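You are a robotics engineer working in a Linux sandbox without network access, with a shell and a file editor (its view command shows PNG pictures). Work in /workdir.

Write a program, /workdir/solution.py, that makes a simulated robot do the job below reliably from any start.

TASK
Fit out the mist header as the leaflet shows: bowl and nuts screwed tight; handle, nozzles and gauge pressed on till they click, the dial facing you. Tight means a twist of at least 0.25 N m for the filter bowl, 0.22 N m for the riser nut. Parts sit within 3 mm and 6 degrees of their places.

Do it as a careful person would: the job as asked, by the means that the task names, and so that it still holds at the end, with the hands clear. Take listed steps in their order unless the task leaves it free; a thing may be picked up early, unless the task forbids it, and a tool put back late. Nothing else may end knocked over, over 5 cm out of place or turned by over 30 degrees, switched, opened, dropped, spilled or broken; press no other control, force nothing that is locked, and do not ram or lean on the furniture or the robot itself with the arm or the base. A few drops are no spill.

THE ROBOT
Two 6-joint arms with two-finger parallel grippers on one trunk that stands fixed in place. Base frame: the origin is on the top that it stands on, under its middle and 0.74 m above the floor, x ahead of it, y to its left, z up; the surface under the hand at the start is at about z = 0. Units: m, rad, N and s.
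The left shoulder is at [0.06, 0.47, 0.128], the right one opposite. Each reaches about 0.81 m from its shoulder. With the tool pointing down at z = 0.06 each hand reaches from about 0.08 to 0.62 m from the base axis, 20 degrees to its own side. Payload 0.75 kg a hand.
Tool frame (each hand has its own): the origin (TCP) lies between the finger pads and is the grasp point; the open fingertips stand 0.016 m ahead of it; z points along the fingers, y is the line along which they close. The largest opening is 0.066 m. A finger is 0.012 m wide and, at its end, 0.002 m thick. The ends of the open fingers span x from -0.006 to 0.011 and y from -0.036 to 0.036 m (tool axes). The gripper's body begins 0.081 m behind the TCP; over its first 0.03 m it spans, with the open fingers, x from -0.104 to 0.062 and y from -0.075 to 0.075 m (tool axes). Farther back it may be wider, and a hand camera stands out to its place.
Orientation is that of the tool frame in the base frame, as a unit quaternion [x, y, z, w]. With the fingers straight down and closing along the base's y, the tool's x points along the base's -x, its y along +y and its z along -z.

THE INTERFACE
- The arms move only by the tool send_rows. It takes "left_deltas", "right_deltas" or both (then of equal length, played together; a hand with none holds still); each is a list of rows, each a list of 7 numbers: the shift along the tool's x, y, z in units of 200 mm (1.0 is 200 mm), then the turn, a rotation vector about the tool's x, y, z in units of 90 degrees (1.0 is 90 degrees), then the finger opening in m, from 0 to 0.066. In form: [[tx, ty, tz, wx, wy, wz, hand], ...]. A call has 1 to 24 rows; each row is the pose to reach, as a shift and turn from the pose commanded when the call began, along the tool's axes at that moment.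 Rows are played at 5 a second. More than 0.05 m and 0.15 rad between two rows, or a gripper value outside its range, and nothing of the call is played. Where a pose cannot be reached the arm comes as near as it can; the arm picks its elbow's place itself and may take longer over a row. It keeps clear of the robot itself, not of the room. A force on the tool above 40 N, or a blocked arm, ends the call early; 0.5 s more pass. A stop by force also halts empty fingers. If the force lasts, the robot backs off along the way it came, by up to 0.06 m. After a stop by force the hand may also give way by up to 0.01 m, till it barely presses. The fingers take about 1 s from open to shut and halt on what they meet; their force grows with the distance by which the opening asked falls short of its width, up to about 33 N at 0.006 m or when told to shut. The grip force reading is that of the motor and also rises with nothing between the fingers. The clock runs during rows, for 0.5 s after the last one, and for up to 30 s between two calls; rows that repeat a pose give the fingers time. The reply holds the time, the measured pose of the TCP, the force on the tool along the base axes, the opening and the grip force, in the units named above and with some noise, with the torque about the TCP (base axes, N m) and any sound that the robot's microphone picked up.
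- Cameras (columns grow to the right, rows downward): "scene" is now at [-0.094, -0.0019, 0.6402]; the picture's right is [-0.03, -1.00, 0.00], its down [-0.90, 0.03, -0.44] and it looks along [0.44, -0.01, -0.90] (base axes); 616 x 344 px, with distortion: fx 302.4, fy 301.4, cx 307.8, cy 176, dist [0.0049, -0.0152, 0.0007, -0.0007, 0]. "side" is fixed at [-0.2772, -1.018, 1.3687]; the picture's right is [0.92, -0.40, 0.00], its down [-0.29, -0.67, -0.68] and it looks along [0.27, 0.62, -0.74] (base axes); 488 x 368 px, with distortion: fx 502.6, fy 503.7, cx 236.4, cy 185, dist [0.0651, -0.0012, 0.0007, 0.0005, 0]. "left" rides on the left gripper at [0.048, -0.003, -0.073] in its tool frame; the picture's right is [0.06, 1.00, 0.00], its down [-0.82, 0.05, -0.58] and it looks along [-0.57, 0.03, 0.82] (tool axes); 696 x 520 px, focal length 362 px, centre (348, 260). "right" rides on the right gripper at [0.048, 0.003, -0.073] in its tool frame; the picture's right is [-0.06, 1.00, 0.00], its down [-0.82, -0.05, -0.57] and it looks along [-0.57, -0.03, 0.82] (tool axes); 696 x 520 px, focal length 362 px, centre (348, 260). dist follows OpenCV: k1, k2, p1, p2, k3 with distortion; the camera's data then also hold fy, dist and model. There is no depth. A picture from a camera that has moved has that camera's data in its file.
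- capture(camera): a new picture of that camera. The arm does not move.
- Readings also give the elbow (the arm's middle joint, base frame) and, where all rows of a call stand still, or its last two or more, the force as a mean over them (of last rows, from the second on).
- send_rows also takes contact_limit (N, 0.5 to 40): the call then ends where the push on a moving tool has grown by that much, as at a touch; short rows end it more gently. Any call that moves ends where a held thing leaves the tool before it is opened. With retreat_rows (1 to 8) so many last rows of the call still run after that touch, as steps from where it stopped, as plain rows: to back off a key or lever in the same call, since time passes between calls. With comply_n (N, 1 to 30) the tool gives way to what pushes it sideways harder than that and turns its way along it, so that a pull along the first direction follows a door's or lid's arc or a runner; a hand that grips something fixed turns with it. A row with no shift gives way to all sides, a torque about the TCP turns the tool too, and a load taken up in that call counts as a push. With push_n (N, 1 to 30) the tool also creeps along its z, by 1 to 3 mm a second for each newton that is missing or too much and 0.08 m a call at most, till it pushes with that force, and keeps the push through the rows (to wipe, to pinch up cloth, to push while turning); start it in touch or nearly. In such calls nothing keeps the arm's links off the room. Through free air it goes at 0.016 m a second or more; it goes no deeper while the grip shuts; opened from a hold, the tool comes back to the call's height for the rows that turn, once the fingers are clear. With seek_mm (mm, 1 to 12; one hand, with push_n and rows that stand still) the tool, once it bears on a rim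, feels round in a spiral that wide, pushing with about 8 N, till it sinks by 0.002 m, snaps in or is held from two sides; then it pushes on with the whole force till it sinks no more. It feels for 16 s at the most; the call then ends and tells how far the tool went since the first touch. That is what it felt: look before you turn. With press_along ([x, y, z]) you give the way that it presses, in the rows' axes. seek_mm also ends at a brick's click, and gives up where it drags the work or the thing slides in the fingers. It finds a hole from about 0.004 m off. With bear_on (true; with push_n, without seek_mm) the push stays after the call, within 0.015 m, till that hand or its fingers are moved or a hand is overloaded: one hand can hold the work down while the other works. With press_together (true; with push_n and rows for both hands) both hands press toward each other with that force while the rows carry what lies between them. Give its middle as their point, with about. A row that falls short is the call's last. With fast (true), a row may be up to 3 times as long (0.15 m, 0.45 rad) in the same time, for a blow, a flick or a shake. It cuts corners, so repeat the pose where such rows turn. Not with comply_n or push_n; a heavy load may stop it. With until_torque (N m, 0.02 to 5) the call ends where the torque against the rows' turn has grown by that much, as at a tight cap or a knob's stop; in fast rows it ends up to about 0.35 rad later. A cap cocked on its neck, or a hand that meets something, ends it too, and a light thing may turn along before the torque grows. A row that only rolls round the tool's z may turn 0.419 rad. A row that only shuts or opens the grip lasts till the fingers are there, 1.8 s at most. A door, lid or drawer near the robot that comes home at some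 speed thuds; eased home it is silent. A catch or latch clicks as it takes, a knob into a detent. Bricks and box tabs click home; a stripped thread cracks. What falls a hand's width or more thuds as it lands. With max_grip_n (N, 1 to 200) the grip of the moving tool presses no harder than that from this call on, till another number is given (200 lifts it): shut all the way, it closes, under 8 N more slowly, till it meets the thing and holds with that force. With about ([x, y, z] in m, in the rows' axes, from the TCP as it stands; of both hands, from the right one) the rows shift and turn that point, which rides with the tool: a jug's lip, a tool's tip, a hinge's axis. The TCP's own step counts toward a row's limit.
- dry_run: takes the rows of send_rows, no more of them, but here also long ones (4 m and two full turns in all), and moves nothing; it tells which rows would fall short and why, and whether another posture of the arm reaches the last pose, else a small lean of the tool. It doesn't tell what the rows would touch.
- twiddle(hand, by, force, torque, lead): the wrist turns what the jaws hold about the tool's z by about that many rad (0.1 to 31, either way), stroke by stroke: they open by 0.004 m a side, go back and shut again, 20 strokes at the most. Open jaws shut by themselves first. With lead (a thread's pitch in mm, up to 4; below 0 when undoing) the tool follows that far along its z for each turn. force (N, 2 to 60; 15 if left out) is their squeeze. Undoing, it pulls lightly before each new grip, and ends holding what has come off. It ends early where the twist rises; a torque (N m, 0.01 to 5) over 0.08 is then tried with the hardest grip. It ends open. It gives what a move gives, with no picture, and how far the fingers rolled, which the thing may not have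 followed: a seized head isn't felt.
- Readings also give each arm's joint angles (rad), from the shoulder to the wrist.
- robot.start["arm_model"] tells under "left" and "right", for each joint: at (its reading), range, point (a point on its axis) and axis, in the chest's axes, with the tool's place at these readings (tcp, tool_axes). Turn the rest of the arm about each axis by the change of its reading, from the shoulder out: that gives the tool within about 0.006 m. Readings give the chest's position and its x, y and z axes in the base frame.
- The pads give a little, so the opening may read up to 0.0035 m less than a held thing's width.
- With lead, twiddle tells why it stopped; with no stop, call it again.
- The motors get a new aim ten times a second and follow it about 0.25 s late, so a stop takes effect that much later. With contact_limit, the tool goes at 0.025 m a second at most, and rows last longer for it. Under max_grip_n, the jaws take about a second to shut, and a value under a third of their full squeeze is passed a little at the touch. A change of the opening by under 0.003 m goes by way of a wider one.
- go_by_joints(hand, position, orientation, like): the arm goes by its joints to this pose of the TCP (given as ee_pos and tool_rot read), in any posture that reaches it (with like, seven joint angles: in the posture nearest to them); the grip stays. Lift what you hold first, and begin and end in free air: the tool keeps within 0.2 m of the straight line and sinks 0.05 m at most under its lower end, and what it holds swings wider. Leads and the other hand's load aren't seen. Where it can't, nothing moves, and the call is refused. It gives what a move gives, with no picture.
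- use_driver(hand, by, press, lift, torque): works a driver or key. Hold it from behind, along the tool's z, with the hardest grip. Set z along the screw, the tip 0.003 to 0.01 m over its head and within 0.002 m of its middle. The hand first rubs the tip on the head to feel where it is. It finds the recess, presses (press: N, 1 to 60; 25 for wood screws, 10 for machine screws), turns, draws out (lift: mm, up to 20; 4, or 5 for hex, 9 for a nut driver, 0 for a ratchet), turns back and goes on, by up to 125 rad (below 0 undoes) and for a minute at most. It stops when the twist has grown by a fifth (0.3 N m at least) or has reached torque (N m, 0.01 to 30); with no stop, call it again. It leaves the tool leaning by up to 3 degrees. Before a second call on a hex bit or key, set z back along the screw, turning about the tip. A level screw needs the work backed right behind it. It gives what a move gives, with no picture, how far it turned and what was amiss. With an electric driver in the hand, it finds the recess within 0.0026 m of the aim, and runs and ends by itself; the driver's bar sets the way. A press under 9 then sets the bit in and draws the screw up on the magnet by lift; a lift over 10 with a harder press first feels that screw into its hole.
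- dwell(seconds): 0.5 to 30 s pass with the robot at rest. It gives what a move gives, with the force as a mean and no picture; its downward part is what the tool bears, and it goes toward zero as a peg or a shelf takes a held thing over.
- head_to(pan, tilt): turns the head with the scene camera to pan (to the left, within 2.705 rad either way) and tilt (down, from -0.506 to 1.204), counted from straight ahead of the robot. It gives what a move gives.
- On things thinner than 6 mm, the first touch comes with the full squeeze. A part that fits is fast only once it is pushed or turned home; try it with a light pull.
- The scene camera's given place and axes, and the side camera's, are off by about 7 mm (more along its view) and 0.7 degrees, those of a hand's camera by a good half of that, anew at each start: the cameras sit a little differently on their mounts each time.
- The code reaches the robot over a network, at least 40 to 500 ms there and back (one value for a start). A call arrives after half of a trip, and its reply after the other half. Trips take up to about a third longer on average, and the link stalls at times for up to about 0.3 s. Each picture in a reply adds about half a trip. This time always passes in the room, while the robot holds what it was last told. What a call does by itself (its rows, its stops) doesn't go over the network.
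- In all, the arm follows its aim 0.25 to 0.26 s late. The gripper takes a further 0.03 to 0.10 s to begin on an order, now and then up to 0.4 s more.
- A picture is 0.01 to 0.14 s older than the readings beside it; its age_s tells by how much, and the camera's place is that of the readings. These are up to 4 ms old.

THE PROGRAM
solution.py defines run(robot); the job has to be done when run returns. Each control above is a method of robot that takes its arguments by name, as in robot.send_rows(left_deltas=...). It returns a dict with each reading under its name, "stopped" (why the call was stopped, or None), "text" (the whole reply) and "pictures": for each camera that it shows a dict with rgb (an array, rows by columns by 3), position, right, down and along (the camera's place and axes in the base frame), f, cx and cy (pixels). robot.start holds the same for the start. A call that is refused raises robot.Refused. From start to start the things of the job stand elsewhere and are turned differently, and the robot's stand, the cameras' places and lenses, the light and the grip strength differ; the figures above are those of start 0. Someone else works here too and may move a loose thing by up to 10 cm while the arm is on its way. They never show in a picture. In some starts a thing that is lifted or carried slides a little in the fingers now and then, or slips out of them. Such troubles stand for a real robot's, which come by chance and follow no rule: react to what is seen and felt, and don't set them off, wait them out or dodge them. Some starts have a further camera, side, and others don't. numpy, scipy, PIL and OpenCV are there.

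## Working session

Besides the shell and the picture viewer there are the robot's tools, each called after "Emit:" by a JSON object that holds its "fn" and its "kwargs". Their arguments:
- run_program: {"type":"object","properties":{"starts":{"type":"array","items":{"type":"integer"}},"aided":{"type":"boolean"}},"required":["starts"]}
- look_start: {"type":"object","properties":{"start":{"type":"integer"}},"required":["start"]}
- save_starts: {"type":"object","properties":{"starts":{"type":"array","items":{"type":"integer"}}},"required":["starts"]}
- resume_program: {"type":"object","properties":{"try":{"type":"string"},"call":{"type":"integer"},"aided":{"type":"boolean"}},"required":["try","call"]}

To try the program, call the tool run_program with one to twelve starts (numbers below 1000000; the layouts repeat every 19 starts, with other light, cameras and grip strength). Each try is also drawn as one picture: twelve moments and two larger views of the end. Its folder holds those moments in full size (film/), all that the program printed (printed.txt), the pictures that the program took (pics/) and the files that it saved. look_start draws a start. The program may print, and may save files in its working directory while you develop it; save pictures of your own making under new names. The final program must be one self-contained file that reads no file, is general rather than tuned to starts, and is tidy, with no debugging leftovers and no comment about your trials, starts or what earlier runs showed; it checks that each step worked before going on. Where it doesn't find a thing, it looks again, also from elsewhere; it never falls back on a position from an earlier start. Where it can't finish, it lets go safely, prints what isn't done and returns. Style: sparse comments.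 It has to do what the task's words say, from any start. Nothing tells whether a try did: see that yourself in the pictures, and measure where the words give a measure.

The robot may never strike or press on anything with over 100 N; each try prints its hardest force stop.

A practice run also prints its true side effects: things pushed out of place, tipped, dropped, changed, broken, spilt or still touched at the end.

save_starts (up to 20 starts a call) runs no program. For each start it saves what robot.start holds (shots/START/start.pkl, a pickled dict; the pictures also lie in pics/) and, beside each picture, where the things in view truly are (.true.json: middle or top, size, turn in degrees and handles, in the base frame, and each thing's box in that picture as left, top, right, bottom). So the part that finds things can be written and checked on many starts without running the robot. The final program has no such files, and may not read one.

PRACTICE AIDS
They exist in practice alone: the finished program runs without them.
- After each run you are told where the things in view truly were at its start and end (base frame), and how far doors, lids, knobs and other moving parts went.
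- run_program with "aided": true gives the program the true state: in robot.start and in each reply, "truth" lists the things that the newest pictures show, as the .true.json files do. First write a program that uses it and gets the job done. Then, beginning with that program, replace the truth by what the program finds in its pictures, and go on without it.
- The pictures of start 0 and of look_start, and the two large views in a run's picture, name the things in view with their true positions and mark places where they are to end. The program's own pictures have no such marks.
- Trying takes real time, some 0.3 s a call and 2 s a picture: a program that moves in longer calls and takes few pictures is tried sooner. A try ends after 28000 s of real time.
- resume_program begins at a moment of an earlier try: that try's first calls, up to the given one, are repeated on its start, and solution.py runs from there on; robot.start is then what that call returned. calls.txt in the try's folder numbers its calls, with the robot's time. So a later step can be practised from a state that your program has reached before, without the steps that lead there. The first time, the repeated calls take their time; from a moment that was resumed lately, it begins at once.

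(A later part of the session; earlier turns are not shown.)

Emit:
{"fn": "run_program", "kwargs": {"starts": [2,6,17], "aided": true}}

```text
start 2: the program crashed; ended at 0 s after 0 calls; force stops 0; side effects: none; picture: runs/006_start2/film.png
truly, at the start (base frame, m): filter seal middle [0.211, 0.289, 0.021], turned -101.0 degrees; filter screen middle [0.332, 0.108, 0.039], turned -164.0 degrees; riser middle [0.284, -0.149, 0.056], turned -91.0 degrees; riser middle [0.283, -0.194, 0.056], turned -91.0 degrees; riser middle [0.283, -0.239, 0.056], turned -91.0 degrees; valve handle middle [0.307, 0.317, 0.01], turned 109.0 degrees; filter bowl middle [0.172, 0.173, 0.043], turned -28.0 degrees; pressure gauge middle [0.18, -0.088, 0.04], turned 16.0 degrees; riser nut middle [0.555, -0.24, 0.01], turned -138.0 degrees; mist nozzle middle [0.345, -0.449, 0.016], turned -25.0 degrees; riser nut middle [0.16, -0.34, 0.01], turned 70.0 degrees; mist nozzle middle [0.174, -0.254, 0.016], turned -45.0 degrees; riser nut middle [0.399, -0.393, 0.01], turned -30.0 degrees; mist nozzle middle [0.464, -0.246, 0.016], turned -46.0 degrees; leaflet middle [0.604, 0.085, 0.133], turned -101.0 degrees; fittings block middle [0.283, -0.159, 0.011], turned -91.0 degrees
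truly, at the end (base frame, m): filter seal middle [0.211, 0.289, 0.021], turned -101.0 degrees; filter screen middle [0.332, 0.108, 0.039], turned -164.0 degrees; riser middle [0.284, -0.149, 0.056], turned -91.0 degrees; riser middle [0.283, -0.194, 0.056], turned -91.0 degrees; riser middle [0.283, -0.239, 0.056], turned -91.0 degrees; valve handle middle [0.307, 0.317, 0.01], turned 109.0 degrees; filter bowl middle [0.172, 0.173, 0.043], turned -28.0 degrees; pressure gauge middle [0.18, -0.088, 0.04], turned 16.0 degrees; riser nut middle [0.555, -0.24, 0.01], turned -138.0 degrees; mist nozzle middle [0.345, -0.449, 0.016], turned -25.0 degrees; riser nut middle [0.16, -0.34, 0.01], turned 70.0 degrees; mist nozzle middle [0.174, -0.254, 0.016], turned -45.0 degrees; riser nut middle [0.399, -0.393, 0.01], turned -30.0 degrees; mist nozzle middle [0.464, -0.246, 0.016], turned -46.0 degrees; leaflet middle [0.604, 0.085, 0.133], turned -101.0 degrees; fittings block middle [0.283, -0.159, 0.011], turned -91.0 degrees
Traceback (most recent call last):
  File "solution.py", line 1, in <module>
    from proto import run
ModuleNotFoundError: No module named 'proto'

start 6: the program crashed; ended at 0 s after 0 calls; force stops 0; side effects: none; picture: runs/006_start6/film.png
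truly, at the start (base frame, m): filter seal middle [0.092, 0.282, 0.021], turned -63.0 degrees; filter screen middle [0.097, 0.196, 0.039], turned 126.0 degrees; riser middle [0.175, -0.118, 0.056], turned -102.0 degrees; riser middle [0.166, -0.162, 0.056], turned -102.0 degrees; riser middle [0.156, -0.206, 0.056], turned -102.0 degrees; valve handle middle [0.401, 0.251, 0.01], turned 131.0 degrees; filter bowl middle [0.181, 0.093, 0.043], turned 55.0 degrees; pressure gauge middle [0.028, 0.185, 0.04], turned -121.0 degrees; riser nut middle [0.161, -0.3, 0.01], turned 145.0 degrees; mist nozzle middle [0.383, -0.123, 0.016], turned 29.0 degrees; riser nut middle [-0.005, -0.322, 0.01], turned 17.0 degrees; mist nozzle middle [0.263, -0.242, 0.016], turned 67.0 degrees; riser nut middle [0.095, 0.042, 0.01], turned 166.0 degrees; mist nozzle middle [0.419, -0.161, 0.016], turned -88.0 degrees; fittings block middle [0.173, -0.128, 0.011], turned -102.0 degrees; leaflet middle [0.554, 0.115, 0.133], turned -93.0 degrees
truly, at the end (base frame, m): filter seal middle [0.092, 0.282, 0.021], turned -63.0 degrees; filter screen middle [0.097, 0.196, 0.039], turned 126.0 degrees; riser middle [0.175, -0.118, 0.056], turned -102.0 degrees; riser middle [0.166, -0.162, 0.056], turned -102.0 degrees; riser middle [0.156, -0.206, 0.056], turned -102.0 degrees; valve handle middle [0.401, 0.251, 0.01], turned 131.0 degrees; filter bowl middle [0.181, 0.093, 0.043], turned 55.0 degrees; pressure gauge middle [0.028, 0.185, 0.04], turned -121.0 degrees; riser nut middle [0.161, -0.3, 0.01], turned 145.0 degrees; mist nozzle middle [0.383, -0.123, 0.016], turned 29.0 degrees; riser nut middle [-0.005, -0.322, 0.01], turned 17.0 degrees; mist nozzle middle [0.263, -0.242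, 0.016], turned 67.0 degrees; riser nut middle [0.095, 0.042, 0.01], turned 166.0 degrees; mist nozzle middle [0.419, -0.161, 0.016], turned -88.0 degrees; fittings block middle [0.173, -0.128, 0.011], turned -102.0 degrees; leaflet middle [0.554, 0.115, 0.133], turned -93.0 degrees
Traceback (most recent call last):
  File "solution.py", line 1, in <module>
    from proto import run
ModuleNotFoundError: No module named 'proto'

start 17: the program crashed; ended at 0 s after 0 calls; force stops 0; side effects: none; picture: runs/006_start17/film.png
truly, at the start (base frame, m): filter seal middle [0.033, 0.265, 0.021], turned -75.0 degrees; filter screen middle [0.111, 0.146, 0.039], turned 44.0 degrees; riser middle [0.139, -0.013, 0.056], turned -94.0 degrees; riser middle [0.136, -0.058, 0.056], turned -94.0 degrees; riser middle [0.132, -0.103, 0.056], turned -94.0 degrees; valve handle middle [0.397, 0.363, 0.01], turned -112.0 degrees; filter bowl middle [0.009, 0.126, 0.043], turned 96.0 degrees; pressure gauge middle [0.206, 0.002, 0.04], turned 68.0 degrees; riser nut middle [0.185, -0.223, 0.01], turned -7.0 degrees; mist nozzle middle [0.238, -0.227, 0.016], turned 6.0 degrees; riser nut middle [0.402, -0.273, 0.01], turned -34.0 degrees; mist nozzle middle [0.439, -0.185, 0.016], turned 138.0 degrees; riser nut middle [0.389, 0.081, 0.01], turned -84.0 degrees; mist nozzle middle [0.386, 0.136, 0.016], turned 164.0 degrees; leaflet middle [0.55, 0.172, 0.133], turned -90.0 degrees; fittings block middle [0.138, -0.023, 0.011], turned -94.0 degrees
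truly, at the end (base frame, m): filter seal middle [0.033, 0.265, 0.021], turned -75.0 degrees; filter screen middle [0.111, 0.146, 0.039], turned 44.0 degrees; riser middle [0.139, -0.013, 0.056], turned -94.0 degrees; riser middle [0.136, -0.058, 0.056], turned -94.0 degrees; riser middle [0.132, -0.103, 0.056], turned -94.0 degrees; valve handle middle [0.397, 0.363, 0.01], turned -112.0 degrees; filter bowl middle [0.009, 0.126, 0.043], turned 96.0 degrees; pressure gauge middle [0.206, 0.002, 0.04], turned 68.0 degrees; riser nut middle [0.185, -0.223, 0.01], turned -7.0 degrees; mist nozzle middle [0.238, -0.227, 0.016], turned 6.0 degrees; riser nut middle [0.402, -0.273, 0.01], turned -34.0 degrees; mist nozzle middle [0.439, -0.185, 0.016], turned 138.0 degrees; riser nut middle [0.389, 0.081, 0.01], turned -84.0 degrees; mist nozzle middle [0.386, 0.136, 0.016], turned 164.0 degrees; leaflet middle [0.55, 0.172, 0.133], turned -90.0 degrees; fittings block middle [0.138, -0.023, 0.011], turned -94.0 degrees
Traceback (most recent call last):
  File "solution.py", line 1, in <module>
    from proto import run
ModuleNotFoundError: No module named 'proto'
```

```bash
cd /workdir && printf "import sys\nsys.path.insert(0,'/workdir')\nfrom proto import run\n" > solution.py
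```

```text
(no output)
```

Emit:
{"fn": "run_program", "kwargs": {"starts": [2,6,17], "aided": true}}

```text
start 2: the program ran to its end; ended at 316 s after 161 calls; force stops 0; side effects: none; picture: runs/007_start2/film.png
truly, at the start (base frame, m): filter seal middle [0.211, 0.289, 0.021], turned -101.0 degrees; filter screen middle [0.332, 0.108, 0.039], turned -164.0 degrees; riser middle [0.284, -0.149, 0.056], turned -91.0 degrees; riser middle [0.283, -0.194, 0.056], turned -91.0 degrees; riser middle [0.283, -0.239, 0.056], turned -91.0 degrees; valve handle middle [0.307, 0.317, 0.01], turned 109.0 degrees; filter bowl middle [0.172, 0.173, 0.043], turned -28.0 degrees; pressure gauge middle [0.18, -0.088, 0.04], turned 16.0 degrees; riser nut middle [0.555, -0.24, 0.01], turned -138.0 degrees; mist nozzle middle [0.345, -0.449, 0.016], turned -25.0 degrees; riser nut middle [0.16, -0.34, 0.01], turned 70.0 degrees; mist nozzle middle [0.174, -0.254, 0.016], turned -45.0 degrees; riser nut middle [0.399, -0.393, 0.01], turned -30.0 degrees; mist nozzle middle [0.464, -0.246, 0.016], turned -46.0 degrees; leaflet middle [0.604, 0.085, 0.133], turned -101.0 degrees; fittings block middle [0.283, -0.159, 0.011], turned -91.0 degrees
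truly, at the end (base frame, m): filter seal middle [0.391, 0.105, 0.067], turned -78.0 degrees; filter screen middle [0.389, 0.105, 0.103], turned -166.0 degrees; riser middle [0.284, -0.149, 0.056], turned -91.0 degrees; riser middle [0.283, -0.194, 0.056], turned -91.0 degrees; riser middle [0.283, -0.239, 0.056], turned -91.0 degrees; valve handle middle [0.307, 0.317, 0.01], turned 109.0 degrees; filter bowl middle [0.39, 0.105, 0.119], turned -155.0 degrees; pressure gauge middle [0.18, -0.088, 0.04], turned 16.0 degrees; riser nut middle [0.555, -0.24, 0.01], turned -138.0 degrees; mist nozzle middle [0.345, -0.449, 0.016], turned -25.0 degrees; riser nut middle [0.16, -0.34, 0.01], turned 70.0 degrees; mist nozzle middle [0.174, -0.254, 0.016], turned -45.0 degrees; riser nut middle [0.399, -0.393, 0.01], turned -30.0 degrees; mist nozzle middle [0.464, -0.246, 0.016], turned -46.0 degrees; leaflet middle [0.604, 0.085, 0.133], turned -101.0 degrees; seal rest middle [0.21, 0.289, 0.009], turned -101.0 degrees
 File "/workdir/proto.py", line 115, in release
    a.line(pulled_in(a.chain,moved(a.tool,Z*.03),.6),step=.008); s.fitted.append(t)
    ~~~~~~^^^^^^^^^^^^^^^^^^^^^^^^^^^^^^^^^^^^^^^^^^^^^^^^^^^^^
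  File "/workdir/sol.py", line 806, in line
    raise Trouble("out of reach")
sol.Trouble: out of reach

start 6: the program ran to its end; ended at 141 s after 67 calls; force stops 0; side effects: none; picture: runs/007_start6/film.png
truly, at the start (base frame, m): filter seal middle [0.092, 0.282, 0.021], turned -63.0 degrees; filter screen middle [0.097, 0.196, 0.039], turned 126.0 degrees; riser middle [0.175, -0.118, 0.056], turned -102.0 degrees; riser middle [0.166, -0.162, 0.056], turned -102.0 degrees; riser middle [0.156, -0.206, 0.056], turned -102.0 degrees; valve handle middle [0.401, 0.251, 0.01], turned 131.0 degrees; filter bowl middle [0.181, 0.093, 0.043], turned 55.0 degrees; pressure gauge middle [0.028, 0.185, 0.04], turned -121.0 degrees; riser nut middle [0.161, -0.3, 0.01], turned 145.0 degrees; mist nozzle middle [0.383, -0.123, 0.016], turned 29.0 degrees; riser nut middle [-0.005, -0.322, 0.01], turned 17.0 degrees; mist nozzle middle [0.263, -0.242, 0.016], turned 67.0 degrees; riser nut middle [0.095, 0.042, 0.01], turned 166.0 degrees; mist nozzle middle [0.419, -0.161, 0.016], turned -88.0 degrees; fittings block middle [0.173, -0.128, 0.011], turned -102.0 degrees; leaflet middle [0.554, 0.115, 0.133], turned -93.0 degrees
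truly, at the end (base frame, m): filter seal middle [0.092, 0.282, 0.021], turned -63.0 degrees; filter screen middle [0.097, 0.196, 0.039], turned 126.0 degrees; riser middle [0.175, -0.119, 0.056], turned -102.0 degrees; riser middle [0.166, -0.163, 0.056], turned -102.0 degrees; riser middle [0.29, 0.0, 0.114], turned 180.0 degrees; valve handle middle [0.401, 0.251, 0.01], turned 131.0 degrees; filter bowl middle [0.181, 0.093, 0.043], turned 55.0 degrees; pressure gauge middle [0.028, 0.185, 0.04], turned -121.0 degrees; riser nut middle [0.161, -0.3, 0.01], turned 145.0 degrees; mist nozzle middle [0.383, -0.123, 0.016], turned 29.0 degrees; riser nut middle [-0.005, -0.322, 0.01], turned 17.0 degrees; mist nozzle middle [0.263, -0.242, 0.016], turned 67.0 degrees; riser nut middle [0.095, 0.042, 0.01], turned 166.0 degrees; mist nozzle middle [0.419, -0.161, 0.016], turned -88.0 degrees; fittings block middle [0.173, -0.129, 0.011], turned -102.0 degrees; seal rest middle [0.092, 0.282, 0.009], turned -63.0 degrees
py", line 120, in step
    s.busy=a; s.pick(a,t,hold); s.insert(a,seat)
              ~~~~~~^^^^^^^^^^
  File "/workdir/proto.py", line 84, in pick
    if not s.refine(t,a.look(),20,36): raise Trouble('not seen')
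                                       ^^^^^^^^^^^^^^^^^^^^^^^^^
sol.Trouble: not seen

start 17: the program ran to its end; ended at 198 s after 116 calls; force stops 0; side effects: none; picture: runs/007_start17/film.png
truly, at the start (base frame, m): filter seal middle [0.033, 0.265, 0.021], turned -75.0 degrees; filter screen middle [0.111, 0.146, 0.039], turned 44.0 degrees; riser middle [0.139, -0.013, 0.056], turned -94.0 degrees; riser middle [0.136, -0.058, 0.056], turned -94.0 degrees; riser middle [0.132, -0.103, 0.056], turned -94.0 degrees; valve handle middle [0.397, 0.363, 0.01], turned -112.0 degrees; filter bowl middle [0.009, 0.126, 0.043], turned 96.0 degrees; pressure gauge middle [0.206, 0.002, 0.04], turned 68.0 degrees; riser nut middle [0.185, -0.223, 0.01], turned -7.0 degrees; mist nozzle middle [0.238, -0.227, 0.016], turned 6.0 degrees; riser nut middle [0.402, -0.273, 0.01], turned -34.0 degrees; mist nozzle middle [0.439, -0.185, 0.016], turned 138.0 degrees; riser nut middle [0.389, 0.081, 0.01], turned -84.0 degrees; mist nozzle middle [0.386, 0.136, 0.016], turned 164.0 degrees; leaflet middle [0.55, 0.172, 0.133], turned -90.0 degrees; fittings block middle [0.138, -0.023, 0.011], turned -94.0 degrees
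truly, at the end (base frame, m): filter seal middle [0.033, 0.265, 0.021], turned -75.0 degrees; filter screen middle [0.111, 0.146, 0.039], turned 44.0 degrees; riser middle [0.139, -0.013, 0.056], turned -94.0 degrees; riser middle [0.136, -0.058, 0.056], turned -94.0 degrees; riser middle [0.132, -0.103, 0.056], turned -94.0 degrees; valve handle middle [0.29, 0.29, 0.076], turned 90.0 degrees; filter bowl middle [0.009, 0.126, 0.043], turned 96.0 degrees; pressure gauge middle [0.29, 0.125, 0.1], turned -90.0 degrees; riser nut middle [0.185, -0.223, 0.01], turned -7.0 degrees; mist nozzle middle [0.238, -0.227, 0.016], turned 6.0 degrees; riser nut middle [0.402, -0.273, 0.01], turned -34.0 degrees; mist nozzle middle [0.439, -0.185, 0.016], turned 138.0 degrees; riser nut middle [0.389, 0.081, 0.01], turned -84.0 degrees; mist nozzle middle [0.386, 0.136, 0.016], turned 164.0 degrees; seal rest middle [0.033, 0.265, 0.009], turned -75.0 degrees
```

```bash
cd /workdir && cut -c1-330 runs/007_start2/log.txt
```

```text
[0 0] header [387.7   6.5   0.   -0.   -0.  -90.7]
[0 0] left mount True [-0.8  1.6  0.2  0.4  0.3 -0.1]
[0 0] right mount True [ 3.2  4.9  2.2  0.2 -0.1 -0.1]
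[4 10] travel left [200. 520. 300.] miss [ 3.1 -0.3 -0.4 -8.   3.1 -0.2] sag [ -0.   -0.1 -12.9  -7.   -1.4  -2.1] fr [5.  9.  9.  4.5 2.5 5. ]
[7 16] travel right [ 200. -520.  300.] miss [ 4.1 -1.6 -2.9  4.3  7.1  0.4] sag [-2.8  3.6 -5.7  2.1 -9.8 -2.6] fr [5.  9.  9.  4.5 2.5 5. ]
[9 23] travel left [364.6  71.9 200. ] miss [  2.3   5.9   6.5  -4.8 -21.   -3.8] sag [  5.3 -29.   14.2   7.  -16.1   9.1] fr [5.  9.  9.  4.5 2.5 5. ]
[10 23] find_self True [ 1.4 14.6  1.9] [-0.1  3.3 -1.2]
[11 28] travel left [369.6 156.8 170. ] miss [ -1.4  -6.4   4.9 -11.8   5.9   2. ] sag [ -1.3 -21.1 -14.1  -5.3  -0.2   2. ] fr [5.  9.  9.  4.5 2.5 5. ]
[12 28] find_self True [ 0.4  0.  -0.2] [-0.3  0.3  0.1]
[13 34] travel left [369.6 156.8 150. ] miss [ 2.1  2.9 -2.7 14.2  0.7  1. ] sag [  2.5 -14.8 -14.4   4.    4.6   3.2] fr [5.  9.  9.  4.5 2.5 5. ]
[14 34] find_self True [ 0.4  0.1 -0.3] [ 0.2 -0.   0.1]
[16 41] travel left [200. 520. 300.] miss [ 4.8  0.3 -2.2 -9.6  7.8 -3.7] sag [  4.7   3.6 -15.4  -3.6  -2.5   6.5] fr [5.  9.  9.  4.5 2.5 5. ]
[18 48] travel right [357.1 -66.5 200. ] miss [  1.1  -3.2  13.2   9.5 -15.6  -5. ] sag [ -5.6 -14.4 -19.8  -5.5   5.4  -1.3] fr [5.  9.  9.  4.5 2.5 5. ]
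[19 48] find_self True [-4.6 10.8  1. ] [ 2.8  0.9 -2. ]
[20 52] travel right [ 365.8 -143.2  170. ] miss [-5.8  2.3  1.7  7.8  1.4  8. ] sag [  4.4 -26.7  -7.2   0.9   0.4   0.1] fr [5.  9.  9.  4.5 2.5 5. ]
[21 52] find_self True [-2.8 -0.4 -0.1] [0.1 0.2 0.1]
[22 58] travel right [ 365.8 -143.2  150. ] miss [  2.9  -2.4  -4.3 -13.6   3.7  -8. ] sag [ -1.  -14.9 -10.5  -5.9   4.3   3.8] fr [5.  9.  9.  4.5 2.5 5. ]
[23 58] find_self True [-1.8 -0.1 -0.2] [-0.2  0.  -0.1]
[25 66] travel right [ 200. -520.  300.] miss [ 5.3 -0.6 -2.  13.4  6.1  8.3] sag [ -6.    5.7 -14.7   5.2  -1.8  -6. ] fr [5.  9.  9.  4.5 2.5 5. ]
[25 66] ========= seal
[25 66] plan seal 0.5840299878165925 ('left', array([   1.7,    1. ,   16. ,   46.6, -173.9,   -0. ]))
[26 72] travel left [211.7 287.1 130. ] miss [-1.   2.4  3.6 -0.1 -9.   6.4] sag [  1.5 -13.6 -13.5   4.6   7.3  -4.2] fr [5.  9.  9.  4.5 2.5 5. ]
[27 72] refine seal 1.0 231 [-0.2  6.8  0.2] [-0.  0.  0.] z 18.22789433706738
[28 76] travel left [211.5 293.9  60.5] miss [-1.9 -3.7 -0.8 -4.6  3.2  3. ] sag [ -9.6  -6.8 -16.6  -2.1   2.  -14. ] fr [5.  9.  9.  4.5 2.5 5. ]
[30 77] refine seal 0.88 312 [ 1.1 -0.7  0.4] [-0.  0.  0.] z 18.58039040826579
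[38 87] at grasp miss [ 0.5 -1.3  2.  -8.9 -2.7  1.6] force [-0.3 -0.5  1.7]
[39 89] shut gap 52.8 22.7 miss [  1.3  -2.    2.5 -13.1  -6.3   4. ]
[41 91] in hand 0.66 231 foot [-1.  -0.1 -0.1] [ 0.7 -0.6  0. ] gap 52.8
[41 91] TRUTH {'name': 'filter seal', 'centre': [0.211, 0.289, 0.051], 'yaw': -101.0, 'tilt': 1, 'foot_top_z': [0.048, 0.054]} believed [ 212.1  294.7   48.7   -0.9   -0.2 -101.3]
[42 96] travel left [388.8 111.6 107.3] miss [ 1.2 -1.8  3.5 -9.  -3.7 -2.4] sag [  0.8 -10.  -18.3  -6.2   4.    1.7] fr [5.  7.1 7.2 3.  2.2 5.1]
[43 96] find_self True [-0.3 -1.2  0.4] [ 0.3 -0.   0. ]
[43 96] in hand 0.78 270 foot [ 0.2  0.  -0.3] [0.1 0.2 0. ] gap 52.8
[43 96]   off seat [-1.6  0.9 26.8] [0.9 0.4 0.1]
[43 96] TRUTH {'name': 'filter seal', 'centre': [0.388, 0.106, 0.093], 'yaw': -76.0, 'tilt': 1, 'foot_top_z': [0.09, 0.096]} believed [387.4 112.5  90.5   0.5   0.9 -75.6]
[51 107] aligned 20.700000000000006 [ 0.   0.5 -0.1  2.7 -3.  -3. ] force [-4.3  4.9 -0.8]
[52 107] find_self True [-0.6  0.5  0. ] [0.1 0.  0. ]
[52 107] in hand 0.86 298 foot [-0. -0. -0.] [ 0.  -0.3  0. ] gap 52.8
[52 107]   off seat [-0.6  0.  20.9] [-0.3  0.   0.2]
[52 107] TRUTH {'name': 'filter seal', 'centre': [0.389, 0.106, 0.087], 'yaw': -76.0, 'tilt': 0, 'foot_top_z': [0.084, 0.09]} believed [388.4 111.6  84.6  -0.2  -0.1 -75.5]
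[60 117] aligned 18.700000000000006 [-0.4 -0.4 -0.1 -0.7  0.5 -2.7] force [-3.8  3.7 -1.6]
[61 119] down to 13.700000000000006 is [-0.1 -0.3 15.6] [-0.1 -0.1 -0. ] force [1.  0.7 2.1] gap 52.8
[62 120] down to 8.0 is [-0.3 -0.2  8.3] [-0.   0.4 -0.2] force [0.5 0.3 2.9] gap 52.8
[63 121] down to 4.0 is [0.1 0.  3.7] [ 0.2 -0.1 -0.2] force [ 1.3 -1.3  7.2] gap 52.8
[64 123] down to 0.0 is [-0.  -0.1  3.6] [-0.2 -0.2  0. ] force [ 1.1 -0.9 11.8] gap 52.8
[65 124] down to -4.0 is [ 0.  -0.3  3.4] [-0.6 -0.6  0.1] force [-1.6  2.2 17.2] gap 52.8
[66 124] find_self True [ 0.1  0.5 -0.3] [0.1 0.  0.2]
[66 124] in hand 0.78 142 foot [-0.   0.  -0.1] [-0.1 -0.6  0. ] gap 52.8
[66 124]   off seat [0.1 0.2 3.2] [-0.9 -1.   0.3]
[66 124] TRUTH {'name': 'filter seal', 'centre': [0.39, 0.106, 0.07], 'yaw': -76.0, 'tilt': 1, 'foot_top_z': [0.066, 0.073]} believed [389.2 111.7  66.9  -0.1  -1.5 -75.5]
[69 128] find_self True [ 0.1 -0.5 -0.1] [-0.3 -0.2 -0.1]
[69 128] TRUTH {'name': 'filter seal', 'centre': [0.391, 0.105, 0.067], 'yaw': -78.0, 'tilt': 0, 'foot_top_z': [0.064, 0.069]} believed [389.  111.5  63.7   0.    0.  -75.7]
[69 128] ========= screen
[69 128] plan screen 0.07682633858598886 ('left', array([ -1.9,   0.5,  71. , 178.5, -23.5,   0. ]))
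[70 134] travel left [334. 108. 131.] miss [ 2.   1.3  2.7 -1.8 -0.9  8.6] sag [ -1.1 -21.3 -13.5   0.7   3.6  -3.2] fr [4.2 9.6 8.2 1.7 1.9 4. ]
[71 134] refine screen 0.75 192 [-0.8  6.6  0.4] [ 0.2  0.2 -0. ] z 0.39482888405463074
[72 136] travel left [333.2 114.7 107.1] miss [-0.3  0.5 -1.9  6.5  3.6 -2.1] sag [ -1.2 -16.7 -14.3   2.    7.   -1.5] fr [4.2 9.6 8.2 1.7 1.9 4. ]
[74 138] refine screen 0.76 273 [ 0.6 -0.  -0.3] [ 0.2  0.1 -0. ] z 0.05181907713360932
[76 141] at grasp miss [ 0.2 -0.   0.1 -3.4 -2.6 -0.4] force [-0.3 -0.8  2.4]
[77 142] shut gap 24.0 23.3 miss [ 0.2 -0.4  0.9 -2.  -4.3 -2.7]
[79 144] in hand 0.74 310 foot [-0.3  0.1 -0.8] [0.1 0.  0. ] gap 24.0
[79 144] TRUTH {'name': 'filter screen', 'centre': [0.333, 0.108, 0.067], 'yaw': -164.0, 'tilt': 1, 'foot_top_z': [0.028, 0.105]} believed [ 332.3  113.9   28.1   -0.1   -0.4 -164.1]
[80 150] travel left [390.5 111.4 163.5] miss [-0.9  0.2 -1.6  0.7  4.4 -0.7] sag [ -2.  -21.9  -2.9  -0.8  -1.4  -2.3] fr [ 4.2 10.2  7.8  1.7  2.2  4. ]
[81 150] find_self True [ 0.2  0.3 -0. ] [-0.1  0.3 -0.1]
[81 150] in hand 0.63 256 foot [ 0.  -0.1  0.1] [ 0.1  0.1 -0. ] gap 24.0
[81 150]   off seat [ 1.  -0.2 27.8] [-0.2  0.1 -0.1]
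[81 150] TRUTH {'name': 'filter screen', 'centre': [0.391, 0.105, 0.133], 'yaw': -166.0, 'tilt': 0, 'foot_top_z': [0.095, 0.172]} believed [ 390.1  111.3   94.8   -0.1   -0.3 -165.8]
[89 160] aligned 17.40000000000001 [-0.5 -0.  -1.4  1.3 -0.   0.2] force [-3.8  4.  -2. ]
[90 160] find_self True [ 0.1 -0.   0.2] [-0.  -0.   0.1]
[90 160] in hand 0.64 244 foot [ 0.   0.  -0.1] [-0. -0. -0.] gap 24.0
[90 160]   off seat [ 0.6  0.  19.1] [-0.1 -0.   0. ]
[90 160] TRUTH {'name': 'filter screen', 'centre': [0.39, 0.105, 0.125], 'yaw': -166.0, 'tilt': 0, 'foot_top_z': [0.086, 0.163]} believed [ 389.7  111.6   86.1    0.1   -0.1 -165.7]
[98 171] aligned 15.400000000000011 [ 0.2 -0.4  0.2  0.9  0.4 -0. ] force [ 1.6 -1.8 -2.1]
[99 172] down to 10.40000000000001 is [ 2.  -2.2 14.8] [-0.6 -0.5 -0. ] force [-0.5  0.7  1.7] gap 24.0
[100 174] down to 8.0 is [ 0.1 -0.4  8. ] [ 0.  -0.3  0. ] force [-1.2  2.7 -0.5] gap 24.0
[101 175] down to 4.0 is [-0.5  0.4  3.9] [0.2 0.3 0. ] force [-1.5  1.5  0.3] gap 24.0
[102 176] down to 0.0 is [ 0.3 -0.4 -2.8] [-0.1 -0.1 -0.2] force [ 4.9 -6.4  0.1] gap 24.0
[103 177] down to -4.0 is [-0.4  0.3 -3. ] [0.  0.  0.1] force [-1.6  1.5  1.3] gap 24.0
[104 177] find_self True [-0.4  0.2  0. ] [-0.  -0.1 -0.1]
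[104 177] in hand 0.73 179 foot [ 4.6 -0.4 -0.7] [ 0.2  3.4 -0. ] gap 24.0
[104 177]   off seat [-5.3  0.2 -2.3] [-0.2  3.4  0. ]
[104 177] TRUTH {'name': 'filter screen', 'centre': [0.389, 0.105, 0.103], 'yaw': -166.0, 'tilt': 0, 'foot_top_z': [0.064, 0.141]} believed [ 383.7  111.7   64.7   -5.     0.3 -165.6]
[107 182] find_self True [ 0.5 -0.2 -0.2] [ 0.  -0.   0.1]
[107 182] TRUTH {'name': 'filter screen', 'centre': [0.389, 0.105, 0.103], 'yaw': -166.0, 'tilt': 0, 'foot_top_z': [0.064, 0.141]} believed [ 389.   111.5   67.    -0.    -0.  -165.7]
[107 182] ========= bowl
[107 182] plan bowl 0.09158773145301638 ('left', array([  1.4,  -1.4,  55. ,  68.9, 166.3,   0. ]))
[108 188] travel left [172.6 171.1 130. ] miss [-2.5  2.7 -5.6 20.   5.7 -2.5] sag [ -4.7 -13.1  -5.8   1.3   0.8  -3.7] fr [3.9 9.8 3.7 0.8 1.6 3.6]
[109 188] refine bowl 0.83 268 [-0.4  6.7  1.3] [ 0. -0. -0.] z 1.336260371408956
[110 190] travel left [172.2 177.8 114.4] miss [-0.1 -0.4  0.9 -1.   2.2  1.6] sag [ -3.7 -13.5  -8.6  -1.2   3.8  -3.3] fr [3.9 9.8 3.7 0.7 1.6 3.6]
[112 192] refine bowl 0.74 316 [-0.3 -0.3 -0.4] [0.  0.2 0. ] z 0.9508655675510588
[120 202] at grasp miss [ 0.6  0.   1.  -3.7 -2.2  1.8] force [-1.8  1.4  1.7]
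[121 204] shut gap 47.6 23.7 miss [ 0.1  0.7  0.7 -0.5  0.6  3. ]
[123 206] in hand 0.73 378 foot [ 0.8 -0.9  0.3] [ 0.6  1.4 -0. ] gap 47.6
[123 206] TRUTH {'name': 'filter bowl', 'centre': [0.17, 0.173, 0.072], 'yaw': -28.0, 'tilt': 0, 'foot_top_z': [0.029, 0.114]} believed [170.3 179.5  30.2   0.6   1.  -28.3]
[124 213] travel left [390.4 111.3 210.3] miss [ -2.9   0.1   5.6 -10.1  -8.8  -2.6] sag [ -2.6 -31.   -2.3   0.6  -2.2  -4.7] fr [3.8 8.5 3.7 0.8 1.6 2.9]
[125 213] find_self True [ 0.3  0.1 -0.1] [-0.  -0.1  0. ]
[125 213] in hand 0.63 296 foot [-0.6 -0.6  0.3] [ 0.9 -1.  -0. ] gap 47.6
[125 213]   off seat [ 3.4 -0.  82.1] [-0.4 -0.6  0.1]
[125 213] TRUTH {'name': 'filter bowl', 'centre': [0.392, 0.105, 0.192], 'yaw': 45.0, 'tilt': 1, 'foot_top_z': [0.149, 0.236]} believed [392.4 111.5 150.1  -0.6  -0.4  44.4]
[133 224] aligned 79.00000000000001 [-0.3 -0.4 -1.  -0.1  1.4  2.3] force [-2.7  2.9 -0.5]
[134 224] find_self True [-0.  -0.2  0.1] [ 0.  0. -0.]
[134 224] in hand 0.62 296 foot [-0. -0. -0.] [ 0.1 -0.   0. ] gap 47.6
[134 224]   off seat [ 0.3  0.2 80.1] [-0.1 -0.1 -0.2]
[134 224] TRUTH {'name': 'filter bowl', 'centre': [0.389, 0.105, 0.19], 'yaw': 45.0, 'tilt': 2, 'foot_top_z': [0.147, 0.234]} believed [389.3 111.7 148.1  -0.1  -0.1  44.1]
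[142 234] aligned 77.00000000000001 [-0.6 -0.3 -3.   0.7  3.6 -3.9] force [-2.9  3.8 -4.4]
[143 236] down to 72.0 is [ 0.5 -1.6 71.2] [-0.  -0.2  0. ] force [ 4.4 -4.6  2. ] gap 47.6
[144 240] down to 22.0 is [-1.7  1.  16.2] [ 0.4  0.5 -0.3] force [ 2.  -3.   1.4] gap 47.6
[145 240] find_self True [-0.8  0.2  0.1] [-0.1  0.1 -0.1]
[145 240] in hand 0.55 264 foot [-0.1  1.  -0.1] [-1.6 -0.3  0. ] gap 47.6
[145 240]   off seat [-2.4  2.1 16.5] [ 1.9  0.3 -0.4]
[145 240] TRUTH {'name': 'filter bowl', 'centre': [0.387, 0.105, 0.126], 'yaw': 45.0, 'tilt': 2, 'foot_top_z': [0.083, 0.17]} believed [386.7 113.6  84.5   1.9  -0.5  43.9]
[153 250] aligned 17.0 [-0.8 -0.8  0.4  3.1  0.2 -5.7] force [ 5.4 -6.9  1. ]
[154 252] down to 8.0 is [ 0.5  0.2 11. ] [ 0.1 -0.1  0. ] force [-2.   2.   2.6] gap 47.6
[155 253] down to 4.0 is [ 0.7 -0.  10.9] [-0.2 -0.3  0. ] force [ 1.  -1.1 11.3] gap 47.6
[156 255] down to 0.0 is [ 1.5 -0.7 10.6] [-1.1 -1.1 -0.1] force [-4.4  5.2 17.6] gap 47.6
[157 257] down to -4.0 is [ 1.2 -0.8  9.8] [-1.1 -1.  -0.1] force [-5.4  6.1 28.2] gap 47.6
[158 257] find_self True [ 0.1 -0.1  0.3] [ 0.1 -0.   0. ]
[158 257] in hand 0.62 297 foot [ 1.6  0.2 -0.9] [-0.   2.4 -0. ] gap 47.6
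[158 257]   off seat [-0.3 -0.4 11. ] [-0.9  1.3 -0.1]
[158 257] TRUTH {'name': 'filter bowl', 'centre': [0.39, 0.105, 0.12], 'yaw': 45.0, 'tilt': 0, 'foot_top_z': [0.078, 0.163]} believed [388.7 111.1  79.   -0.4   1.6  44.1]
[159 315]   < twiddle {'hand': 'left', 'by': 15.0, 'force': 25.0, 'torque': 0.4, 'lead': 2.0} the arm has no room for the strokes ['fingers rolled: 3.543', 'strokes: 5', 'stopped: the arm has no room for the strokes']
[159 315] twiddled [ 2.9 -3.4 14.7] [-1.5  3.5 -1.2] 0.048
[160 315] TRUTH {'name': 'filter bowl', 'centre': [0.39, 0.105, 0.119], 'yaw': -155.0, 'tilt': 0, 'foot_top_z': [0.076, 0.161]} believed [389.  111.5  68.    0.    0.   44.3]
[161 316] Traceback (most recent call last):
  File "/workdir/proto.py", line 140, in run
    R.log('=========',STEPS[i][0].name); j.step(*STEPS[i])
                                         ~~~~~~^^^^^^^^^^^
  File "/workdir/proto.py", line 132, in step
    s.release(a,seat)
    ~~~~~~~~~^^^^^^^^
  File "/workdir/proto.py", line 115, in release
    a.line(pulled_in(a.chain,moved(a.tool,Z*.03),.6),step=.008); s.fitted.append(t)
    ~~~~~~^^^^^^^^^^^^^^^^^^^^^^^^^^^^^^^^^^^^^^^^^^^^^^^^^^^^^
  File "/workdir/sol.py", line 806, in line
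    raise Trouble("out of reach")
sol.Trouble: out of reach
```

```bash
cd /workdir && grep -v "travel\|find_self" runs/007_start6/log.txt | cut -c1-250 | head -40;  grep -v "travel\|find_self" runs/007_start17/log.txt | cut -c1-250
```

```text
[0 0] header [292.3  34.    0.    0.    0.  -90. ]
[0 0] left mount True [-2.1  2.6 -3.5 -0.1 -0.  -0.1]
[0 0] right mount True [-1.1 -0.2 -2.3 -0.  -0.3 -0.1]
[21 63] ========= riser
[21 63] plan riser 0.1002937621595654 ('right', array([ -2.,   0.,  70., 180.,  -0.,   0.]))
[23 69] refine riser 1.0 140 [  1.9 -14.1  -0.4] [0.1 0.1 0. ] z 7.582878153625483
[26 73] refine riser 0.96 148 [-0.3  0.4 -0.5] [ 0.2  0.1 -0. ] z 7.063279293135215
[34 84] at grasp miss [ 0.2  0.5 -0.1  0.8 -5.9  4.1] force [ 1.2  4.1 -1.1]
[35 85] shut gap 10.5 25.2 miss [ 0.1  1.1  0.1  1.1 -7.2  1.4]
[37 87] in hand 0.81 101 foot [-0.8  0.5 -0.4] [-0.5  0.3 -0. ] gap 10.5
[37 87] TRUTH {'name': 'riser', 'centre': [0.157, -0.206, 0.085], 'yaw': -102.0, 'tilt': 0, 'foot_top_z': [0.038, 0.133]} believed [ 158.4 -219.9   37.4   -0.5    0.1 -102. ]
[39 94] in hand 0.97 143 foot [ 0.2 -0.1 -0.3] [ 0.1 -0.  -0. ] gap 10.5
[39 94]   off seat [-3.6 -0.2 16.7] [-1.1  0.4  0.2]
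[39 94] TRUTH {'name': 'riser', 'centre': [0.286, 0.001, 0.13], 'yaw': -180.0, 'tilt': 1, 'foot_top_z': [0.082, 0.178]} believed [ 288.7  -16.2   82.2   -0.7   -1.7 -179.7]
[47 104] aligned 17.049999999999994 [ -1.9  -2.9  -2.7 -11.7   6.    0.3] force [3.  4.7 0.6]
[48 104] in hand 0.85 122 foot [-0.3 -0.1  0.1] [ 0.1 -0.2 -0. ] gap 10.5
[48 104]   off seat [ 2.2  2.9 19.8] [ 0.5 -0.5 -0. ]
[48 104] TRUTH {'name': 'riser', 'centre': [0.291, 0.002, 0.133], 'yaw': 180.0, 'tilt': 1, 'foot_top_z': [0.085, 0.181]} believed [ 294.6  -13.1   85.3    0.7    0.9 -180. ]
[56 115] aligned 15.049999999999994 [-0.3  1.2  1.8  5.5  0.4  1.5] force [ 3.8  5.9 -0.6]
[57 116] down to 10.049999999999994 is [ 0.3  0.8 10.8] [ 0.2 -0.1 -0. ] force [5.2 9.6 1.8] gap 10.5
[58 117] down to 8.0 is [0.2 1.  7.1] [ 0.3 -0.1 -0. ] force [5.3 9.3 2.1] gap 10.5
[59 118] down to 4.0 is [-0.5  0.4  4.4] [0.1 0.1 0.1] force [2.  4.9 1.9] gap 10.5
[60 120] down to 0.0 is [-0.2 -0.7  3.5] [-0.1  0.1  0.2] force [-2.7 -4.5 -1. ] gap 10.5
[61 121] down to -4.0 is [ 1.2  1.5 -0.2] [ 0.5 -0.4 -0.1] force [3.5 3.1 9.1] gap 10.5
[62 121] in hand 0.99 148 foot [ 0.9 -0.6 -0.1] [ 0.6  0.9 -0. ] gap 10.5
[62 121]   off seat [0.6 0.2 0.3] [-0.   0.6 -0.2]
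[62 121] TRUTH {'name': 'riser', 'centre': [0.29, 0.0, 0.114], 'yaw': 180.0, 'tilt': 0, 'foot_top_z': [0.066, 0.161]} believed [292.9 -15.8  65.8   0.9   0.  179.8]
[65 125] TRUTH {'name': 'riser', 'centre': [0.29, 0.0, 0.114], 'yaw': 180.0, 'tilt': 0, 'foot_top_z': [0.066, 0.161]} believed [ 292.4  -16.    65.5   -0.    -0.  -180. ]
[65 125] ========= nut
[65 125] plan nut 3.450408914120175 ('right', array([ -0.5,  -1.9,  19.5, 142.8, 109.6,   0. ]))
[67 140] refine nut 0.5 60 [  0.7 -15.5  -0.7] [-0. -0. -0.] z -0.6582703325069316
[67 140] Traceback (most recent call last):
  File "/workdir/proto.py", line 140, in run
    R.log('=========',STEPS[i][0].name); j.step(*STEPS[i])
                                         ~~~~~~^^^^^^^^^^^
  File "/workdir/proto.py", line 120, in step
    s.busy=a; s.pick(a,t,hold); s.insert(a,seat)
              ~~~~~~^^^^^^^^^^
  File "/workdir/proto.py", line 84, in pick
    if not s.refine(t,a.look(),20,36): raise Trouble('not seen')
[0 0] header [284.7 100.7   0.   -0.   -0.  -90.5]
[0 0] left mount True [-0.1 -0.3 -1.9  0.3  0.1 -0.2]
[0 0] right mount True [-3.7 -2.   2.4 -0.4  0.8 -1. ]
[23 62] ========= handle
[23 62] plan handle 0.7317227922415166 ('left', array([ -2.,   0.,  23., 180.,  -0.,   0.]))
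[25 68] refine handle 0.73 111 [-3.3  0.2  0.4] [-0.  -0.1 -0.4] z 0.4060287680463516
[28 72] refine handle 0.82 157 [0.  0.6 3. ] [0.1 0.2 0. ] z 3.362322701027255
[36 81] at grasp miss [-0.3  1.1  0.4  5.5 -0.7  1.8] force [-4.6 -0.6  0.4]
[37 82] shut gap 13.6 32.7 miss [-0.3  1.   0.3  5.1 -1.6  1.7]
[39 84] in hand 0.7 121 foot [ 0.9 -0.7 -0.1] [-0.4  1.3 -0.1] gap 13.6
[39 84] TRUTH {'name': 'valve handle', 'centre': [0.397, 0.363, 0.04], 'yaw': -112.0, 'tilt': 0, 'foot_top_z': [0.03, 0.05]} believed [ 393.2  363.2   33.7   -1.8   -0.  -112.3]
[42 93] in hand 0.62 103 foot [ 0.2 -0.1 -0.8] [-0.2 -0.2  0.1] gap 13.6
[42 93]   off seat [ 0.4  0.7 24.6] [-0.3 -0.8 -0.1]
[42 93] TRUTH {'name': 'valve handle', 'centre': [0.29, 0.292, 0.097], 'yaw': 90.0, 'tilt': 1, 'foot_top_z': [0.086, 0.108]} believed [286.8 291.4  91.1  -0.8  -0.4  89.4]
[45 98] aligned 14.999999999999996 [ 0.2  0.1 -0.2 -0.   0.1 -1.1] force [ 0.  -0.6  0.2]
[46 98] in hand 0.68 115 foot [-0.1 -0.  -0.1] [ 0.  -0.4  0. ] gap 13.6
[46 98]   off seat [-0.2 -0.3 15. ] [-0.3  0.1  0. ]
[46 98] TRUTH {'name': 'valve handle', 'centre': [0.29, 0.291, 0.088], 'yaw': 90.0, 'tilt': 1, 'foot_top_z': [0.077, 0.098]} believed [286.2 290.4  81.5  -0.2   0.3  89.5]
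[54 108] aligned 12.999999999999998 [-0.6  0.3 -0.2  5.3  7.6  3.9] force [ 1.5 -2.8 -0.8]
[55 109] down to 7.9999999999999964 is [ 0.5 -0.5  8.2] [-0.  -0.   0.6] force [ 0.9 -1.9  2.8] gap 13.6
[56 110] down to 4.0 is [-0.1 -0.3  4.4] [ 0.1  0.1 -0.3] force [ 0.8 -2.1  4.3] gap 13.6
[57 111]   < send_rows {} None ['heard: snap']
[57 111] down to 0.0 is [ 0.2 -0.8  3.4] [-0.1  0.1 -0.3] force [-1.5 -1.  15.8] gap 13.6
[58 112] down to -4.0 is [ 0.2 -0.8  3.2] [-0.7 -0.7  0.1] force [-6.2  3.9 31.6] gap 13.6
[59 112] in hand 0.71 121 foot [ 0.2 -0.1 -0.4] [0.3 0.6 0.2] gap 13.6
[59 112]   off seat [-0.  -0.8  4.2] [ 0.  -0.4 -0.2]
[59 112] TRUTH {'name': 'valve handle', 'centre': [0.29, 0.29, 0.076], 'yaw': 90.0, 'tilt': 0, 'foot_top_z': [0.066, 0.086]} believed [286.4 289.9  70.7  -0.3  -0.3  89.3]
[60 115] pushed [ 0.1 -0.9  4.1] [-2.5  0.5 15.3]
[61 117] pushed [-0.1 -0.8  4. ] [-5.2  2.7 25. ]
[62 117] in hand 0.71 120 foot [ 0. -0. -0.] [ 0.1  0.1 -0. ] gap 13.6
[62 117]   off seat [-0.1 -0.7  4.1] [ 0.1 -0.4 -0.2]
[62 117] TRUTH {'name': 'valve handle', 'centre': [0.29, 0.29, 0.076], 'yaw': 90.0, 'tilt': 0, 'foot_top_z': [0.066, 0.086]} believed [286.3 289.9  70.6  -0.3  -0.4  89.3]
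[65 121] TRUTH {'name': 'valve handle', 'centre': [0.29, 0.29, 0.076], 'yaw': 90.0, 'tilt': 0, 'foot_top_z': [0.066, 0.086]} believed [286.4 290.7  66.5   0.    0.   89.5]
[65 121] ========= gauge
[65 121] plan gauge 0.3779287178898332 ('left', array([   2.7,    0. ,   64.7,   -0. , -173. ,   -0. ]))
[70 133] refine gauge 0.69 170 [-2.7  1.4 -1.7] [-0.  -0.1 -0.2] z -1.7025807692945634
[73 136] refine gauge 0.74 228 [ 0.1 -0.1  1. ] [-0.  -0.1 -0. ] z -0.7266813180199261
[81 146] at grasp miss [ 0.7  0.5 -0.1  3.8 -0.1 -0.9] force [-2.2  4.  -0.2]
[82 147] shut gap 23.2 32.9 miss [ 0.5  0.6 -0.4  5.9 -3.  -0.3]
[84 148] in hand 0.77 226 foot [ 0.4 -0.5 -1.2] [-0.1 -0.   0.1] gap 23.2
[84 148] TRUTH {'name': 'pressure gauge', 'centre': [0.207, 0.002, 0.067], 'yaw': 68.0, 'tilt': 1, 'foot_top_z': [0.026, 0.107]} believed [203.9   3.3  27.5   0.5   0.1  67.3]
[87 158] in hand 0.76 222 foot [ 0.3 -0.  -0.2] [0.1 0.  0. ] gap 23.2
[87 158]   off seat [-2.  -1.2 34.4] [-0.9 -0.4  0.1]
[87 158] TRUTH {'name': 'pressure gauge', 'centre': [0.289, 0.125, 0.134], 'yaw': -90.0, 'tilt': 2, 'foot_top_z': [0.094, 0.175]} believed [282.9 124.5  94.4  -0.4  -1.  -90.4]
[95 168] aligned 18.5 [-0.4 -0.5  0.3 -1.9  1.4 -1.2] force [ 1.3 -2.2 -1.9]
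[96 168] in hand 0.75 220 foot [0.  0.  0.1] [-0.  0. -0.] gap 23.2
[96 168]   off seat [ 0.5  0.8 18.5] [ 0.1 -0.1  0.1]
[96 168] TRUTH {'name': 'pressure gauge', 'centre': [0.291, 0.126, 0.119], 'yaw': -90.0, 'tilt': 1, 'foot_top_z': [0.078, 0.159]} believed [285.4 126.5  78.5   0.2   0.1 -90.4]
[100 174] aligned 16.5 [ 0.   0.  -0.1  0.8  0.7  3.5] force [ 0.7 -1.3  1.1]
[101 175] down to 11.5 is [-0.7 -0.1 12.1] [0.  0.1 0.2] force [ 0.8 -0.2  1.4] gap 23.2
[102 176] down to 8.0 is [-1.  -0.4  7.4] [0.  0.3 0.2] force [-1.  -0.7  1.9] gap 23.2
[103 177] down to 4.0 is [-0.8 -0.3  2. ] [-0.2  0.   0.2] force [-0.4 -1.8  1.6] gap 23.2
[104 178] down to 0.0 is [-0.8 -0.2  1.8] [-0.1 -0.1 -0.1] force [-1.6 -0.2  1. ] gap 23.2
[105 179]   < send_rows {} None ['heard: snap']
[105 179] down to -4.0 is [-0.8 -0.5  0.1] [-0.2 -0.  -0.1] force [-1.3 -1.4 10.9] gap 23.2
[106 179] in hand 0.75 234 foot [-0.  -0.7 -0.1] [0.8 0.  0. ] gap 23.2
[106 179]   off seat [-1.5 -0.7  0.2] [-0.2  0.7 -0.2]
[106 179] TRUTH {'name': 'pressure gauge', 'centre': [0.29, 0.125, 0.1], 'yaw': -90.0, 'tilt': 0, 'foot_top_z': [0.06, 0.14]} believed [283.4 125.   60.2  -0.7   0.4 -90.7]
[107 182] pushed [-1.5 -0.7  0.3] [-3.7  0.3 16.9]
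[108 183] pushed [-0.9 -1.4  0.1] [-6.   3.1 27.6]
[109 183] in hand 0.75 234 foot [-0.  -0.4 -0.2] [ 0.5  0.  -0.1] gap 23.2
[109 183]   off seat [-1.4 -1.6  0.3] [-1.1  0.6 -0.2]
[109 183] TRUTH {'name': 'pressure gauge', 'centre': [0.29, 0.125, 0.1], 'yaw': -90.0, 'tilt': 0, 'foot_top_z': [0.06, 0.14]} believed [283.5 124.1  60.3  -1.3  -0.4 -90.7]
[112 188] TRUTH {'name': 'pressure gauge', 'centre': [0.29, 0.125, 0.1], 'yaw': -90.0, 'tilt': 0, 'foot_top_z': [0.06, 0.14]} believed [284.9 125.7  60.   -0.   -0.  -90.5]
```

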